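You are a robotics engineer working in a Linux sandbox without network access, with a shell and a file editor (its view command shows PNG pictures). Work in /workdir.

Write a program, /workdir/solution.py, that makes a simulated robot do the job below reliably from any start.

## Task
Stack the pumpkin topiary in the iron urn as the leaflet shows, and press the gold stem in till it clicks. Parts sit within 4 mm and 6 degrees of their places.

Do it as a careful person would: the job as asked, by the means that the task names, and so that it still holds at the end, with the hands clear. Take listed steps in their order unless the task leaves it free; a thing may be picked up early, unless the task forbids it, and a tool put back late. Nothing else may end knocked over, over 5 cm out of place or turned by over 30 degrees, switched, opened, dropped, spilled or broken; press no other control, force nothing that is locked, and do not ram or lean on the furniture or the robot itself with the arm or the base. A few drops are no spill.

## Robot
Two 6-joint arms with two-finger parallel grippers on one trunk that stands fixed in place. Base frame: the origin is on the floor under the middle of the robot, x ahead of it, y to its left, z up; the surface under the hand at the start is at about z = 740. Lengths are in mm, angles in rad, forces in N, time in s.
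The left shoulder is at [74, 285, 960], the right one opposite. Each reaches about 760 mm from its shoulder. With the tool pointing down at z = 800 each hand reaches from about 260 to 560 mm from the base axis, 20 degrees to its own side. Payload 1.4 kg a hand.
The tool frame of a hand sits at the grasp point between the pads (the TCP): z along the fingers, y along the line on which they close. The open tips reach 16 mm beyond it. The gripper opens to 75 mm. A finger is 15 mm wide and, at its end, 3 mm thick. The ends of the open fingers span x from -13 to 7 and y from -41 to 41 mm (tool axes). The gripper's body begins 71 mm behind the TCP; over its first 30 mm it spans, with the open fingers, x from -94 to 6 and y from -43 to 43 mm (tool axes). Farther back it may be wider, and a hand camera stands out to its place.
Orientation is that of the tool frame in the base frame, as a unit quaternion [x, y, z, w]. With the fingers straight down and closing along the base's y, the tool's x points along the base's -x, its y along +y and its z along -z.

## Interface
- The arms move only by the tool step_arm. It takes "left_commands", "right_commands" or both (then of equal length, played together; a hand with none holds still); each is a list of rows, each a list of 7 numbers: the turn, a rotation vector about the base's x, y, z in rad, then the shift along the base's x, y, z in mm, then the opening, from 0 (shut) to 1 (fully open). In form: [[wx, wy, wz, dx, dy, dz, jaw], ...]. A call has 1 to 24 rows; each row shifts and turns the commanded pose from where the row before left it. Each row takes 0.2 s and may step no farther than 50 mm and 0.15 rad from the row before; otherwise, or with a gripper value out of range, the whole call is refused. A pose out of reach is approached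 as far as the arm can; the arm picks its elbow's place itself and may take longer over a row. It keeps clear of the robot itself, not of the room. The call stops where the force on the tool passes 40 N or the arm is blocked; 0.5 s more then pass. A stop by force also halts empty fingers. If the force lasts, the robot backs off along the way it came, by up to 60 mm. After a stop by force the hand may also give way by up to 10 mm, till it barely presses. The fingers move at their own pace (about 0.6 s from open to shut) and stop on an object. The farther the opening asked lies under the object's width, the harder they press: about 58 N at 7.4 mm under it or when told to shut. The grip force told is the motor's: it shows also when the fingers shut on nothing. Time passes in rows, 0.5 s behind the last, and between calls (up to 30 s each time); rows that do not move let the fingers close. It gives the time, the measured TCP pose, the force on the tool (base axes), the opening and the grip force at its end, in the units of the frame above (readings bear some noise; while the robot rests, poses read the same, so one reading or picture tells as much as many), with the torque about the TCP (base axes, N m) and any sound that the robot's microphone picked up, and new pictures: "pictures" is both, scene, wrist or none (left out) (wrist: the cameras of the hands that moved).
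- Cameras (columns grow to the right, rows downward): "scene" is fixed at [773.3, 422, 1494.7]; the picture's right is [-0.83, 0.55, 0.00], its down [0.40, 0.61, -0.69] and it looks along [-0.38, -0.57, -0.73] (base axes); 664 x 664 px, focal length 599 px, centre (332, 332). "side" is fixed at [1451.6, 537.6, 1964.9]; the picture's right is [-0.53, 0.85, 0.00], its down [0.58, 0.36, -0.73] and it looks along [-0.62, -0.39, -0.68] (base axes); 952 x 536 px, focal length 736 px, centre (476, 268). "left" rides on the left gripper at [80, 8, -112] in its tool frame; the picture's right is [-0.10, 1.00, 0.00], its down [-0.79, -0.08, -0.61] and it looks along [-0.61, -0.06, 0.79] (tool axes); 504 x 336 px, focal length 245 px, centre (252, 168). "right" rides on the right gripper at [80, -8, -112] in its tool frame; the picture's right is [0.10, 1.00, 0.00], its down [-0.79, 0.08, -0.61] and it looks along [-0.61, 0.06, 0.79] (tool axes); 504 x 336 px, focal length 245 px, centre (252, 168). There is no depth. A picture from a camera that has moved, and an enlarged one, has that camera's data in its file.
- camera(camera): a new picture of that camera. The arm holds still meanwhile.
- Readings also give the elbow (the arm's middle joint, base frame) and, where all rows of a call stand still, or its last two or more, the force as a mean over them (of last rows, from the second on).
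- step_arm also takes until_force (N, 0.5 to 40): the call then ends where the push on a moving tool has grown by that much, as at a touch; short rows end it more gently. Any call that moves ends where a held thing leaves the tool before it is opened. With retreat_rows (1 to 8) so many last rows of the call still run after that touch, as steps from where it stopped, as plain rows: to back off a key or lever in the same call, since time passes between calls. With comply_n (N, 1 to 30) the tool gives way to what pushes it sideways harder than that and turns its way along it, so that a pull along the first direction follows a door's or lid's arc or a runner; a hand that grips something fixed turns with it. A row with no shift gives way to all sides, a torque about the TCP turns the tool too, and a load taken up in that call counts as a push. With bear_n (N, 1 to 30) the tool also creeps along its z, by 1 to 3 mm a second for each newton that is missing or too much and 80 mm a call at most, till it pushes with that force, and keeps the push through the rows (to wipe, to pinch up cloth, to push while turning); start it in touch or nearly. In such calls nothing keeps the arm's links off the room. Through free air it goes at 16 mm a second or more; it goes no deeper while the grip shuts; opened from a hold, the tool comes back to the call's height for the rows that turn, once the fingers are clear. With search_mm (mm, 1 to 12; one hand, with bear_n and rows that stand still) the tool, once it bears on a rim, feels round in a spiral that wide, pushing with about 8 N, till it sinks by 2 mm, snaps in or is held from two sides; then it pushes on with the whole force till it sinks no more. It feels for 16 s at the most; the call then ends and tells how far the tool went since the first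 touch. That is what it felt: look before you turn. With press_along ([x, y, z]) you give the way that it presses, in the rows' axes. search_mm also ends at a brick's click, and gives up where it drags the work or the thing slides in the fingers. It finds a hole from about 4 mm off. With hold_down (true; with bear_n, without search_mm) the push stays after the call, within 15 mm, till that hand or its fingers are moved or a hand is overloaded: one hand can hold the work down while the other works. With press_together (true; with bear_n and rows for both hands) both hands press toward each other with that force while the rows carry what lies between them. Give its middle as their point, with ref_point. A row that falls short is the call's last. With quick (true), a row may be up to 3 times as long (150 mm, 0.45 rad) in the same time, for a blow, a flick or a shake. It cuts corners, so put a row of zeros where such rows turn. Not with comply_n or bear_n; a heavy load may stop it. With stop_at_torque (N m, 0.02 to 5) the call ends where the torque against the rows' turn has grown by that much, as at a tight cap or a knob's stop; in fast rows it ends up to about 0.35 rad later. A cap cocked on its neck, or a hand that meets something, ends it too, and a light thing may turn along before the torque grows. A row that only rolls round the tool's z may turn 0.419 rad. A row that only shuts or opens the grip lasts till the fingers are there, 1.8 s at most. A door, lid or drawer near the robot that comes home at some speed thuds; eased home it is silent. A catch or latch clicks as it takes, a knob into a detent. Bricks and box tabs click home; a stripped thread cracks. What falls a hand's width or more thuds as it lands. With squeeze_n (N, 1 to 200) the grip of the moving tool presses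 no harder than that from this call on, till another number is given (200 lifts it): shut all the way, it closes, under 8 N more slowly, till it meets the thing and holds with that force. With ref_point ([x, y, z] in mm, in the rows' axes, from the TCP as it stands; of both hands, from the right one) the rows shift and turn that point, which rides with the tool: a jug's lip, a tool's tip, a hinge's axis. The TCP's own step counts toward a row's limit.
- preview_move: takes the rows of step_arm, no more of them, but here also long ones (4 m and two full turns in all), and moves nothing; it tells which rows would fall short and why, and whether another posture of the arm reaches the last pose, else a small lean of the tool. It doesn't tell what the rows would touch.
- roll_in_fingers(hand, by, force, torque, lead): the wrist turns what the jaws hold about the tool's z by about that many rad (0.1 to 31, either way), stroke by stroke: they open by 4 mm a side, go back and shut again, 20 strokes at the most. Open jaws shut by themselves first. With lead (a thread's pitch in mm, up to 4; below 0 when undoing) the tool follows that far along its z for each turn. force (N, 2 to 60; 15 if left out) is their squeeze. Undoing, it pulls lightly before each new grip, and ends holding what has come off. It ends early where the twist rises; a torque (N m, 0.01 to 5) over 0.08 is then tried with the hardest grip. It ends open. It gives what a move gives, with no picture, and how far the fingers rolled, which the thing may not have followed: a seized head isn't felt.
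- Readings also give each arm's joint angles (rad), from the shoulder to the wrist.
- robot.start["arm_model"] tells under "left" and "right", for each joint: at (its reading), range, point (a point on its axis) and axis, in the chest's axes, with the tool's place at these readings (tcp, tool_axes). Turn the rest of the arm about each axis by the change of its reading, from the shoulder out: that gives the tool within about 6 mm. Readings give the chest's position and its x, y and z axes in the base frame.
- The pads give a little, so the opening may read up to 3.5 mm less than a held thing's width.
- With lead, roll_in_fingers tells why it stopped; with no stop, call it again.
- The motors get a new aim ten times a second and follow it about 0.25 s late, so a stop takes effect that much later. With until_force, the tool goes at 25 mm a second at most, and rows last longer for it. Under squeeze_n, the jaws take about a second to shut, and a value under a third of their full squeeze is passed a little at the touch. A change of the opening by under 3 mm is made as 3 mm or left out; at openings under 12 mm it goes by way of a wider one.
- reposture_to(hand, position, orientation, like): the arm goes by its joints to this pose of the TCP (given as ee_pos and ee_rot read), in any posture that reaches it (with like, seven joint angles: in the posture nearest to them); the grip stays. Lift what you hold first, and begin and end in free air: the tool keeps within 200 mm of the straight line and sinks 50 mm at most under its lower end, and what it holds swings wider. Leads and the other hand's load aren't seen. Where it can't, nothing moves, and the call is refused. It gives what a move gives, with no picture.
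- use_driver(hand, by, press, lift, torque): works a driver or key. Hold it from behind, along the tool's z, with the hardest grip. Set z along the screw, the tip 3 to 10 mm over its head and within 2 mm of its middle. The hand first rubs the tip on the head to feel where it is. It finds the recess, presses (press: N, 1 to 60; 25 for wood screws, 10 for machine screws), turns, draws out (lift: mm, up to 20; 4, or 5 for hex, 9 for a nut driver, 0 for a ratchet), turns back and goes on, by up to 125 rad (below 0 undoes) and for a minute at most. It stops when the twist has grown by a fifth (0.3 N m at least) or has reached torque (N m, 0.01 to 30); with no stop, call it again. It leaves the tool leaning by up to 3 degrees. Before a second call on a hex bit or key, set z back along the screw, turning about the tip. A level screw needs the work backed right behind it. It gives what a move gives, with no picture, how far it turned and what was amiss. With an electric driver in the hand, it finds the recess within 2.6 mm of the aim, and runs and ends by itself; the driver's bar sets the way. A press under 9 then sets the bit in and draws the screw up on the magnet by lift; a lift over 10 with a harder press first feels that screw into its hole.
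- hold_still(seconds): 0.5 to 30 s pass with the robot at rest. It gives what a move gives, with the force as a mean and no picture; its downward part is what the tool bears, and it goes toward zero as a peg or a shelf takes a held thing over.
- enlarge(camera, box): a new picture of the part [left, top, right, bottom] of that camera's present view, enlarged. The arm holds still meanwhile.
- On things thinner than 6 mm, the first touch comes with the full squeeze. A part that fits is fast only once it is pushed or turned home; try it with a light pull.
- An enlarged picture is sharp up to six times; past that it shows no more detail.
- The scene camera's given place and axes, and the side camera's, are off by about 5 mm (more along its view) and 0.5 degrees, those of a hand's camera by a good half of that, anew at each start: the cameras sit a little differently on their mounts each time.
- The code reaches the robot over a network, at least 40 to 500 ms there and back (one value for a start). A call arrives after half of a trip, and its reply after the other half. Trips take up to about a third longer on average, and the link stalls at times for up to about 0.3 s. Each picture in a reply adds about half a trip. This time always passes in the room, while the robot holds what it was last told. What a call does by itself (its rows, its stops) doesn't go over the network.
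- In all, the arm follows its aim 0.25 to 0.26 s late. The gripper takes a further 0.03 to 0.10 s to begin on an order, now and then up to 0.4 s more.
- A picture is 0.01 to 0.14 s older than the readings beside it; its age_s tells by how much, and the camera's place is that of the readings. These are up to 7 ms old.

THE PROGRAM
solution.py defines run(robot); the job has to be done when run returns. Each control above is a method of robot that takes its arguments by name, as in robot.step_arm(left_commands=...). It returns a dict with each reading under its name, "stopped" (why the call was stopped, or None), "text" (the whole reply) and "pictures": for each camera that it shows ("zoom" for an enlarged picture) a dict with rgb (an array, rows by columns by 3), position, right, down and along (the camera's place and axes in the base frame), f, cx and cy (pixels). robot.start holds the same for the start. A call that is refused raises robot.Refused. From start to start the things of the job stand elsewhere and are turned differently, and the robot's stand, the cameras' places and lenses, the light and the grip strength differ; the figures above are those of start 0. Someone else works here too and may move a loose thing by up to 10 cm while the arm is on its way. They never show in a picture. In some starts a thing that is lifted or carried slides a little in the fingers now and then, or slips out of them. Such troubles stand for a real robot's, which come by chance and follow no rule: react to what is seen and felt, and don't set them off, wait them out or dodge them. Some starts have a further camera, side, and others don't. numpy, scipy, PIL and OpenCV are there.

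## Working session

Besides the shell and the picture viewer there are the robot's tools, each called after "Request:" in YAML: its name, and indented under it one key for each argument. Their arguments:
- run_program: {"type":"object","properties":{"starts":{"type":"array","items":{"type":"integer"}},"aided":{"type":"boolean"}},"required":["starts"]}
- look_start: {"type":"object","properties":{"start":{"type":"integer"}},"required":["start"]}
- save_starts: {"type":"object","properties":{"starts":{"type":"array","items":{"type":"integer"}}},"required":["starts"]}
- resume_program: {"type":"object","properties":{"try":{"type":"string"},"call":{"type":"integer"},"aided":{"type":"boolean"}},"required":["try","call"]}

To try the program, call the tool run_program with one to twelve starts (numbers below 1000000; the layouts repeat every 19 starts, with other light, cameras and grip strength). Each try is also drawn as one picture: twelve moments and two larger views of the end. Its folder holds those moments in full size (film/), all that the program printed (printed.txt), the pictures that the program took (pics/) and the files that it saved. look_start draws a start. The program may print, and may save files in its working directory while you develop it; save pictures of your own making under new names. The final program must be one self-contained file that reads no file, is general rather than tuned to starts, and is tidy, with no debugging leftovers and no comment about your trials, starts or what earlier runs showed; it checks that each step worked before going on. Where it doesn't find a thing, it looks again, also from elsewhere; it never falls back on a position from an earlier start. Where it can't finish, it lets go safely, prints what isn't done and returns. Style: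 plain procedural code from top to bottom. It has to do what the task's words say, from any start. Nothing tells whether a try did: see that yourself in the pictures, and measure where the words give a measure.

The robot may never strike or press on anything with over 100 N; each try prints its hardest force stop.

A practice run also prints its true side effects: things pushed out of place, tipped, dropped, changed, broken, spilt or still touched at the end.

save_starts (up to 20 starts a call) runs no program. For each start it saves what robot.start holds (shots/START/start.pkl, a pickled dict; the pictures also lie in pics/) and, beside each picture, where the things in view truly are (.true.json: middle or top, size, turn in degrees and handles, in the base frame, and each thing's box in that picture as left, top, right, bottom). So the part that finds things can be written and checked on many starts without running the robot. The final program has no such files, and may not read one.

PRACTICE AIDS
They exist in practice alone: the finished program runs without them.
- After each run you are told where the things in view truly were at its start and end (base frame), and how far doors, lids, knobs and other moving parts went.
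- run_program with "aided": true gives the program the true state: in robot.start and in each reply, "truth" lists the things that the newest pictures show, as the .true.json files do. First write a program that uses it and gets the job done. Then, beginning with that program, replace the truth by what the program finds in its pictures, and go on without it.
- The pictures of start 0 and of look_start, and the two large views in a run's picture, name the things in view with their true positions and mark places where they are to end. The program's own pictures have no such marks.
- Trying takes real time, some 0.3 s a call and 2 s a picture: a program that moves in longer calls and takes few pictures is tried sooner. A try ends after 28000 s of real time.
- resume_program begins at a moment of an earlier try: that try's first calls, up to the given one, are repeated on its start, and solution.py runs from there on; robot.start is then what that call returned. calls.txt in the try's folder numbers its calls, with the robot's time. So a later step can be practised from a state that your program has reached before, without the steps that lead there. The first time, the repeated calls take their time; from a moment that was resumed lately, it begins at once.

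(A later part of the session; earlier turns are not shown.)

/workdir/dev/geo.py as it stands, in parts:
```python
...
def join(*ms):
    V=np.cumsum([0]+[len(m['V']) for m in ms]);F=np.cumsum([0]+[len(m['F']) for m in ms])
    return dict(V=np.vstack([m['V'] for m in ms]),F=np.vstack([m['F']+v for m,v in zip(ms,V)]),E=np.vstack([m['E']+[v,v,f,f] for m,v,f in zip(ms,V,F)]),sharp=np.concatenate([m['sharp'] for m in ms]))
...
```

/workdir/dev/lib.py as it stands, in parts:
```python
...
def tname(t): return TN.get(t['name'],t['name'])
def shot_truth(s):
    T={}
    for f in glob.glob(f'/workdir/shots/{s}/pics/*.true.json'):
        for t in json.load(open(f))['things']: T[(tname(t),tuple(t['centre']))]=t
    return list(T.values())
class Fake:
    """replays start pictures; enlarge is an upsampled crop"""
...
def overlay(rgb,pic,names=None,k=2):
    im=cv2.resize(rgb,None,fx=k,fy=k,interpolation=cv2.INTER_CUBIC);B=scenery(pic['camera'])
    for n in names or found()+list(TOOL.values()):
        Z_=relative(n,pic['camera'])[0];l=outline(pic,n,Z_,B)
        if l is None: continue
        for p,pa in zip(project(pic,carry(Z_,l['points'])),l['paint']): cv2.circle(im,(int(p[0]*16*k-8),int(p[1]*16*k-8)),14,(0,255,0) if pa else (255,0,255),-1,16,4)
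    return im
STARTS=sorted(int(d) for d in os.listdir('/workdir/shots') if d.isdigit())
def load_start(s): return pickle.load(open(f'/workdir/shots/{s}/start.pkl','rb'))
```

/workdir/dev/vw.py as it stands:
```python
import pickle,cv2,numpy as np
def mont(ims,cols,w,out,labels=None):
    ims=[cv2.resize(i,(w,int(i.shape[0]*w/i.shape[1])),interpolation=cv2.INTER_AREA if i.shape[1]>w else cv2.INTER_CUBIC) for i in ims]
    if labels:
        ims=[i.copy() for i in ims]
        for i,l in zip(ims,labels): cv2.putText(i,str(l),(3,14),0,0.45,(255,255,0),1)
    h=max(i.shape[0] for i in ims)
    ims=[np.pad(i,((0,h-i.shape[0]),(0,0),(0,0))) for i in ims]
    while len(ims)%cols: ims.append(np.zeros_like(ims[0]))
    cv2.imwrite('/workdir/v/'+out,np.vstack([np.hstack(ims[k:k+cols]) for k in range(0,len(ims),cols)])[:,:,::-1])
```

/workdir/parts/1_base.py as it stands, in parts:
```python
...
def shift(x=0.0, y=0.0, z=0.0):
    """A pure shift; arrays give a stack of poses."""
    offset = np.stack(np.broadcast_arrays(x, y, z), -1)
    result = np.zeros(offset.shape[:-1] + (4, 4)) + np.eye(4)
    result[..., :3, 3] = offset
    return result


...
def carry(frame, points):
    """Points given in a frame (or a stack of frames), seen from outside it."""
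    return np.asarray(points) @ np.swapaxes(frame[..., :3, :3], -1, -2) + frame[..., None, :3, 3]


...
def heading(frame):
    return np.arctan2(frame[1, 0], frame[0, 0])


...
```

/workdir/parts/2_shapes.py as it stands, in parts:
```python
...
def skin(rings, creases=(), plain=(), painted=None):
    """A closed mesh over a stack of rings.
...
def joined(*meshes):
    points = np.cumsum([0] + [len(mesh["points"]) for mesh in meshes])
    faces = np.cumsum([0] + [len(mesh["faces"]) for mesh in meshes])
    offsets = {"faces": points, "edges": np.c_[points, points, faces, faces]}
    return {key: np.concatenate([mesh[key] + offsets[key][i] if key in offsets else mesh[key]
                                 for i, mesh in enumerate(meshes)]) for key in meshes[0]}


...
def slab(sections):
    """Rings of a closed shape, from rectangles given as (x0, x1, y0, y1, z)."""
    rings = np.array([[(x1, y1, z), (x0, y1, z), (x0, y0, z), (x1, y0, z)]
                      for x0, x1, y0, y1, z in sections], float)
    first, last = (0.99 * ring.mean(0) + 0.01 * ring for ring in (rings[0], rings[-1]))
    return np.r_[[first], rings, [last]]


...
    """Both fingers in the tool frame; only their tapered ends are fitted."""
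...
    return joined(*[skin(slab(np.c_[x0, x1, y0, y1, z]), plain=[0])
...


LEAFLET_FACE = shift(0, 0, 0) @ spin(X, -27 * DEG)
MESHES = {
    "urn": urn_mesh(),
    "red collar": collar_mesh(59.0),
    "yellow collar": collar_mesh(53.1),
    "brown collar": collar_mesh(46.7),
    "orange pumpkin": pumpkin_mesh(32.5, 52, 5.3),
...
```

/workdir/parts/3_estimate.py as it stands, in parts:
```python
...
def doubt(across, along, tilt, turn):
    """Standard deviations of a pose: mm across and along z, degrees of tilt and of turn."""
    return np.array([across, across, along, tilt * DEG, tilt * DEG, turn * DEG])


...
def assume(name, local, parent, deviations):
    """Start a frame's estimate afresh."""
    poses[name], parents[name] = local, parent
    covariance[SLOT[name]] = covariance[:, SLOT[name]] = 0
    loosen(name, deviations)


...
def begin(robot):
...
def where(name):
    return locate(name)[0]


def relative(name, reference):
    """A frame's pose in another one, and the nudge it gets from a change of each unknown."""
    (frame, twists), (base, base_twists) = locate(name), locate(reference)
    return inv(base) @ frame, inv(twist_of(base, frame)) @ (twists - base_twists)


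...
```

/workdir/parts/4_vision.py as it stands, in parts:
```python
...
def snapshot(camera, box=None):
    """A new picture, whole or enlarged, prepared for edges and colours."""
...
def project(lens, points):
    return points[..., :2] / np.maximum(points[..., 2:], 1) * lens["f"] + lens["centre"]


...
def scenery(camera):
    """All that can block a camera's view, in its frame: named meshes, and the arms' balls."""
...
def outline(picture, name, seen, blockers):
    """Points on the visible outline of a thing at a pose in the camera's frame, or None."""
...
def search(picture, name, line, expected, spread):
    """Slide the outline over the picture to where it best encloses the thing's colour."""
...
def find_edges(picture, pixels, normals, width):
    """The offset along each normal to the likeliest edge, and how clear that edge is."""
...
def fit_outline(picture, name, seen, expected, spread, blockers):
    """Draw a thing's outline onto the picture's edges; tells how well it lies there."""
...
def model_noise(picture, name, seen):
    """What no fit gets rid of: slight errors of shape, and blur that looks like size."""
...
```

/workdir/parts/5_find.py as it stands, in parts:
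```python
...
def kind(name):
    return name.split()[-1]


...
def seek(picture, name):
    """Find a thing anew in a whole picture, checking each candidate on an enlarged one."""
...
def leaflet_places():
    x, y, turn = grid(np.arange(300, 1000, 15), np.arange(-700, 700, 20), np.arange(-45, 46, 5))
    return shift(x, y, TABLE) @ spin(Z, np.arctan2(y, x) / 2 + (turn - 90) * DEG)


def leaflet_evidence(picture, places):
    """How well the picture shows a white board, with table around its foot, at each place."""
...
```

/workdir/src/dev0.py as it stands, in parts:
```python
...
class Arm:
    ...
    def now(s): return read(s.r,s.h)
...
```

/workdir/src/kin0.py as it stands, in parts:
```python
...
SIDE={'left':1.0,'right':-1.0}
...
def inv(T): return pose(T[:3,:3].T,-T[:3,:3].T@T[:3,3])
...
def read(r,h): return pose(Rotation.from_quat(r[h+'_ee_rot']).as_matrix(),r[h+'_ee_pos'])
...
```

View /workdir/v/f1.png

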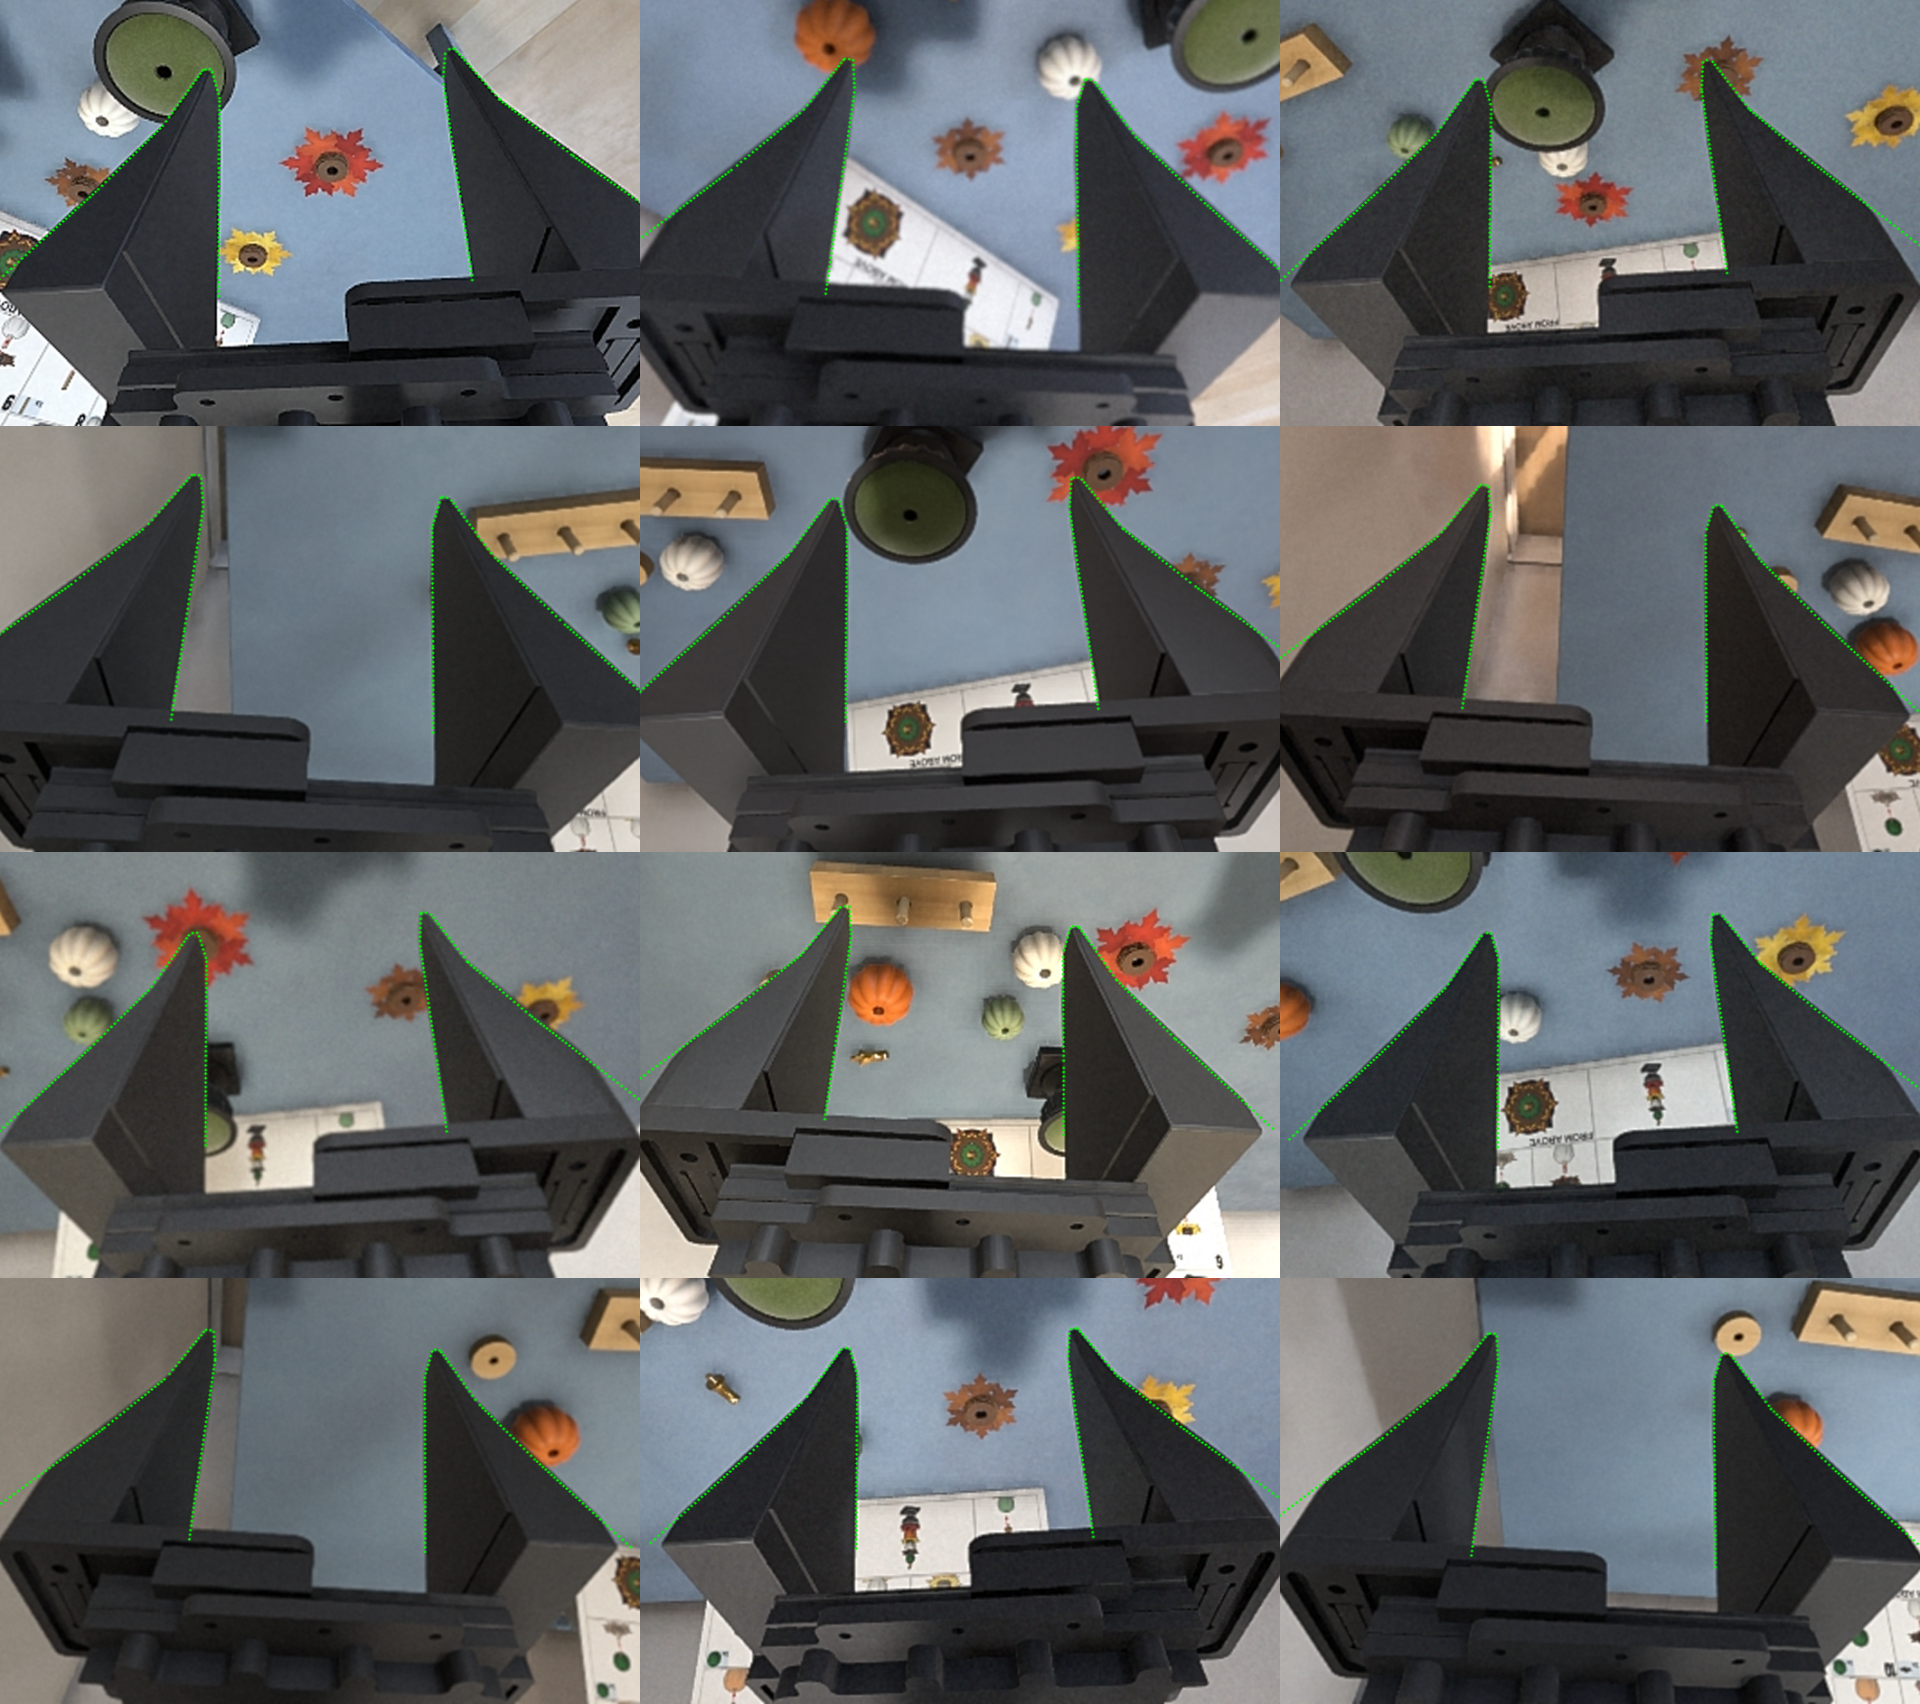

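```bash
cd /workdir; cat > dev/sf.py <<'E'
from scipy.spatial import cKDTree
def shapefit(views,setp,p,sd,iters=4,width=None):
    """views: dicts with pic,name,expected,spread,seen,blockers,pre(callable). p: params"""
    p0=p.copy()
    for it in range(iters):
        H=np.diag(1/sd**2);b=(p0-p)/sd**2;res=[];D=[];sup=[]
        for v in views:
            v['pre']();setp(p);pic=v['pic'];n=v['name']
            fit=fit_outline(pic,n,v['seen'],v['expected'],v['spread'],v['blockers'])
            if fit is None: continue
            seen=v['seen']=fit['measured'][0];sup.append(fit['support']);D.append(gap(v['expected'],seen))
            l=outline(pic,n,seen,v['blockers']);P=carry(seen,l['points']);N=l['normals'];px=project(pic,P)
            sc=pic['f']/seen[2,3];w=max(1.0,.3*sc)*(2.5 if it<iters//2 else 1.3)
            off,cl=find_edges(pic,px,N,w*1.3)
            push=np.c_[N,-(N*P[:,:2]).sum(1)/P[:,2]]*pic['f']/P[:,2:];A=np.c_[push,np.cross(P-seen[:3,3],push)]
            B=np.zeros((len(P),len(p)))
            for j in range(len(p)):
                q=p.copy();e=sd[j]*.15;q[j]+=e;setp(q);l2=outline(pic,n,seen,v['blockers']);p2=project(pic,carry(seen,l2['points']))
                d,k=cKDTree(np.c_[p2,l2['normals']*4]).query(np.c_[px,N*4]);ok=(l2['normals'][k]*N).sum(1)>.97
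                B[:,j]=np.where(ok,((p2[k]-px)*(N+l2['normals'][k])/2).sum(1)/e,0)
            t=cl/(w*w+off**2)*min(1,150/len(off));Si=inv(v['spread'])
            AA=A.T@(A*t[:,None])+Si;AB=A.T@(B*t[:,None]);a=A.T@(t*off)-Si@D[-1]
            H+=B.T@(B*t[:,None])-AB.T@np.linalg.solve(AA,AB);b+=B.T@(t*off)-AB.T@np.linalg.solve(AA,a)
            res.append(off[cl>.5]/sc)
        p=p+np.linalg.solve(H,b);D=np.array(D)*[1,1,1,57,57,57]
        print(it,'res %.3f'%np.median(np.abs(np.concatenate(res))),'sup %.2f'%np.mean(sup),'mean',D.mean(0),'sd',D.std(0),flush=True)
    setp(p);return p
E
cat > dev/f3.py <<'E'
exec(open('/workdir/dev/lib.py').read());exec(open('/workdir/dev/sf.py').read())
views=[]
for s in STARTS:
    R=Fake(load_start(s));begin(R)
    for h in SIDE:
        poses[h][:3,3]=[80.05,7.8*SIDE[h],-111.56]
        pic=snapshot(h);B=scenery(h);e,J=relative(TOOL[h],h);sp=J@covariance@J.T+model_noise(pic,TOOL[h],e)*.1
        l=outline(pic,TOOL[h],e,B);sc,seen=search(pic,TOOL[h],l,e,sp);pic['tints']={'dark':pic['tints']['dark']};del pic['colour']
        views.append(dict(pic=pic,name=TOOL[h],expected=e,spread=sp,seen=seen,blockers=([],B[1][:0]),pre=lambda:None))
now['left_opening']=now['right_opening']=75
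def setp(p):
    global FINGER_SECTIONS
    xf,xt,zt,i0,i1,o0,o1,o2,xb,z1,o3=p
    xs=lambda z:xt+(xb-xt)*(zt-z)/(zt+36);ins=lambda z:i0+i1*(zt-z)/50
    FINGER_SECTIONS=np.array([(-94,xf,ins(-62),27,-62),(xs(-38),xf,ins(-38),o2,-38),(xs(z1),xf,ins(z1),o1,z1),(xs(zt-1.5),xf,ins(zt-1.5),o0,zt-1.5),(xs(zt)+1,xf-1,ins(zt)+.4,o3,zt)])
def fingers_mesh(opening):
    x0, x1, inner, outer, z = FINGER_SECTIONS.T
    inner, outer = inner + opening / 2, outer + opening / 2
    return joined(*[skin(slab(np.c_[x0, x1, y0, y1, z]), plain=[0,1]) for y0, y1 in ((inner, outer), (-outer, -inner))])
p=np.array([6.5,-5,15.3,0,1.7,3,7.5,16.5,-51,-14,2.3])
p=shapefit(views,setp,p,np.array([.3,1,.3,.2,.5,.5,1,1.5,2,2,.5]),6);print(p);print(FINGER_SECTIONS)
E
time python3 dev/f3.py
```

```text
0 res 0.154 sup 0.84 mean [ 0.31  0.21 -0.11 -0.98  0.05 -0.  ] sd [1.84 1.71 3.25 0.13 0.09 0.2 ]
1 res 0.063 sup 0.91 mean [ 0.31  0.28  0.03 -0.06  0.05 -0.  ] sd [1.85 1.73 3.25 0.13 0.09 0.19]
2 res 0.062 sup 0.91 mean [ 0.31  0.3  -0.03 -0.03  0.05 -0.  ] sd [1.85 1.73 3.25 0.13 0.09 0.19]
3 res 0.062 sup 0.91 mean [ 0.31  0.32 -0.05 -0.03  0.05 -0.  ] sd [1.85 1.73 3.24 0.13 0.09 0.19]
4 res 0.061 sup 0.91 mean [ 0.31  0.32  0.03 -0.01  0.04 -0.  ] sd [1.85 1.73 3.25 0.13 0.09 0.19]
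5 res 0.061 sup 0.91 mean [ 0.31  0.38  0.09 -0.02  0.04 -0.  ] sd [1.85 1.73 3.25 0.13 0.09 0.19]
[  6.6   -5.59  15.49  -0.03   1.83   2.4    7.23  17.97 -48.63 -12.43   2.3 ]
[[-94.     6.6    2.81  27.   -62.  ]
 [-50.3    6.6    1.93  17.97 -38.  ]
 [-28.92   6.6    0.99   7.23 -12.43]
 [ -6.84   6.6    0.03   2.4   13.99]
 [ -4.59   5.6    0.37   2.3   15.49]]
real	0m16.584s
user	0m16.140s
sys	0m0.435s
```

```bash
cd /workdir; python3 - <<'E'
import re
s=open('parts/2_shapes.py').read()
s=re.sub(r'FINGER_SECTIONS = np.array\(.*?\]\)\n','''FINGER_SECTIONS = np.array([(-94, 6.6, 2.8, 27, -62), (-50.3, 6.6, 1.9, 18, -38),
                            (-28.9, 6.6, 1, 7.2, -12.4), (-6.8, 6.6, 0, 2.4, 14),
                            (-4.6, 5.6, 0.4, 2.3, 15.5)])
''',s,flags=re.S)
s=s.replace("np.c_[x0, x1, y0, y1, z]), plain=[0])","np.c_[x0, x1, y0, y1, z]), plain=[0, 1])").replace("LEAFLET_FACE = shift(0, 0, 0) @ spin","LEAFLET_FACE = spin")
open('parts/2_shapes.py','w').write(s)
s=open('parts/4_vision.py').read()
s=re.sub(r'LYING_STEM.*\n','',s);open('parts/4_vision.py','w').write(s)
E
cat > dev/f4.py <<'E'
exec(open('/workdir/dev/lib.py').read())
ORDER=["red collar","yellow collar","orange pumpkin","urn","white pumpkin","green pumpkin","brown collar","dowel holder","stem rest","gold stem"]
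places=leaflet_places();ims=[]
for s in map(int,sys.argv[1:]):
    R=Fake(load_start(s));begin(R);T={tname(t):t for t in shot_truth(s)};t0=time.time()
    pic=snapshot('scene');rgb=R.last['rgb'];out=[]
    ev=leaflet_evidence(pic,places);t1=time.time()
    assume('leaflet',places[ev.argmax()],None,doubt(1,1,1,1))
    for n in ORDER:
        ok=seek(pic,n)
        if ok:
            W=where(n);t=T.get(n);e=W[:2,3]-t['centre'][:2] if t else [99,99];sy=SYMMETRY[kind(n)] or 1e-3
            out.append('%s %d,%d/%d'%(n[:3],*e,np.degrees((heading(W)-np.radians(t['yaw'])+sy/2)%sy-sy/2)))
        else: out.append(n[:3].upper()+'--')
    print(s,R.n,'%.1f %.1f'%(t1-t0,time.time()-t1),' | '.join(out),'lea %.0f'%ev.max(),flush=True)
    im=overlay(rgb,pic,k=1);q=project(pic,carry(inv(where('scene'))@where('leaflet'),MESHES['leaflet']['points']));cv2.polylines(im,[cv2.convexHull(q.astype('i4'))],True,(255,0,0),2);ims.append(im)
mont(ims,5,380,'f4.png')
E
python3 dev/f4.py $(seq 0 18)
```

```text
0 10 0.3 1.0 red -10,-6/0 | yel -9,-5/0 | ora -14,-9/3 | urn -13,-6/0 | whi -12,-5/-2 | gre -15,-8/0 | bro -11,-7/0 | dow -15,-6/0 | ste -15,-8/0 | gol -27,-8/9 lea 21
1 10 0.2 1.2 red 0,8/0 | yel -4,3/0 | ora 1,0/-2 | urn -2,1/0 | whi -2,0/-1 | gre -1,0/0 | bro -3,1/0 | dow -2,1/0 | ste -1,0/0 | GOL-- lea 27
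2 11 0.3 1.4 red -3,11/0 | yel -3,8/0 | ora -3,5/-1 | urn -3,8/0 | whi -2,5/0 | gre -1,6/0 | bro -2,10/0 | dow -3,10/0 | ste -2,7/0 | GOL-- lea 24
3 10 0.2 1.1 red -6,-10/0 | yel -3,-6/0 | ora -3,-12/-11 | urn -3,-10/0 | whi -2,-8/0 | gre -2,-8/-1 | bro -2,-6/0 | dow -3,-5/0 | ste -2,-5/0 | GOL-- lea 23
4 10 0.3 1.2 red -1,-1/0 | yel 1,0/0 | ora 0,-5/2 | urn -1,-3/0 | whi 2,-2/-1 | gre 0,-5/0 | bro 3,0/0 | dow 0,0/0 | ste 1,0/0 | GOL-- lea 21
5 10 0.2 1.2 red 3,-9/0 | yel 4,-5/0 | ora 6,-7/-4 | urn 3,-8/0 | whi 5,-8/0 | gre 5,-5/0 | bro 5,-5/0 | dow 5,-7/0 | ste 6,-7/0 | gol -5,-8/-169 lea 18
6 10 0.3 1.2 red 0,6/0 | YEL-- | ora 2,1/0 | urn 1,2/0 | whi 3,0/-1 | gre 3,1/0 | bro 3,5/0 | dow 5,1/0 | ste 4,1/0 | gol -5,10/8 lea 23
7 13 0.2 1.5 red 6,-1/0 | YEL-- | ora 0,1/0 | urn 4,-4/0 | whi 1,0/0 | gre 0,0/-12 | bro 2,0/0 | DOW-- | ste 0,-4/0 | gol -4,9/-144 lea 24
8 12 0.3 1.2 red -3,-16/0 | yel -5,-7/0 | ora -2,-17/3 | urn -5,-13/0 | whi -3,-9/0 | gre -4,-9/-1 | bro -3,-6/0 | dow -5,-16/0 | STE-- | gol -18,-20/-159 lea 22
9 11 0.2 0.9 red 10,-27/0 | YEL-- | ora 8,-48/-8 | urn 8,-42/0 | whi 10,-39/-1 | gre 6,-34/6 | bro 4,-32/0 | dow 20,-1/0 | ste 2,-41/0 | gol 50,375/-3 lea 23
10 15 0.2 1.8 red -6,8/0 | YEL-- | ora -1,3/0 | urn 0,4/0 | whi -2,2/0 | gre 1,1/0 | BRO-- | DOW-- | ste 0,0/0 | GOL-- lea 23
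11 14 0.2 1.4 red -7,-5/0 | yel -5,0/0 | ora -3,-6/8 | urn -4,-1/0 | whi -2,-2/0 | gre -2,-4/3 | BRO-- | DOW-- | ste -2,-4/0 | gol 13,-11/1 lea 24
12 10 0.2 1.1 red -3,-7/0 | yel 1,-2/0 | ora 0,-9/6 | urn 0,-6/0 | whi 0,-3/-1 | gre -1,-4/5 | bro 0,-1/0 | dow -1,-2/0 | ste -2,-5/0 | gol 13,0/4 lea 22
13 13 0.2 1.2 RED-- | YEL-- | ora 16,22/-1 | urn 7,19/0 | whi 2,16/0 | gre 3,22/-1 | bro 4,20/1 | dow 8,19/0 | ste 10,18/0 | GOL-- lea 25Traceback (most recent call last):
  File "/workdir/dev/f4.py", line 13, in <module>
    out.append('%s %d,%d/%d'%(n[:3],*e,np.degrees((heading(W)-np.radians(t['yaw'])+sy/2)%sy-sy/2)))
                                                                         ~^^^^^^^
TypeError: 'NoneType' object is not subscriptable
```

View /workdir/v/f4.png

```text
The path /workdir/v/f4.png does not exist. Please provide a valid path.
```

```bash
cd /workdir; sed -i "s/t=T.get(n);e=W\[:2,3\]-t\['centre'\]\[:2\] if t else \[99,99\]/t=T.get(n,dict(centre=[0,0],yaw=0));e=W[:2,3]-t['centre'][:2]/" dev/f4.py; python3 dev/f4.py $(seq 0 18) | tail -5
```

```text
14 13 0.2 1.5 RED-- | YEL-- | ora 0,18/-1 | urn -2,17/0 | whi 0,14/0 | gre -1,16/0 | bro -3,22/0 | dow -7,22/0 | ste 697,-174/0 | GOL-- lea 24
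15 12 0.2 1.3 red 4,17/0 | YEL-- | ora 13,13/-1 | urn 9,16/0 | whi 5,11/0 | gre 5,13/1 | bro 7,18/0 | dow 6,10/0 | ste 8,10/0 | GOL-- lea 24
16 10 0.2 1.1 red 2,-18/0 | yel 0,-12/0 | ora 5,-18/0 | urn 3,-18/0 | whi 2,-15/0 | gre 4,-14/-2 | bro 3,-13/0 | dow 6,-18/0 | ste 6,-17/0 | gol -6,-23/-158 lea 20
17 12 0.2 1.1 red 10,6/0 | yel 5,11/0 | ORA-- | urn 10,6/0 | whi 6,6/0 | gre 8,7/-3 | bro 6,8/0 | dow 10,9/0 | ste 11,10/0 | gol 6,26/5 lea 21
18 14 0.2 1.5 red 14,-11/0 | yel 12,-7/0 | ora 16,-14/3 | urn 13,-9/0 | whi 15,-8/1 | gre 14,-7/14 | bro 14,-6/0 | dow 13,-11/0 | STE-- | gol 11,-21/9 lea 21
```

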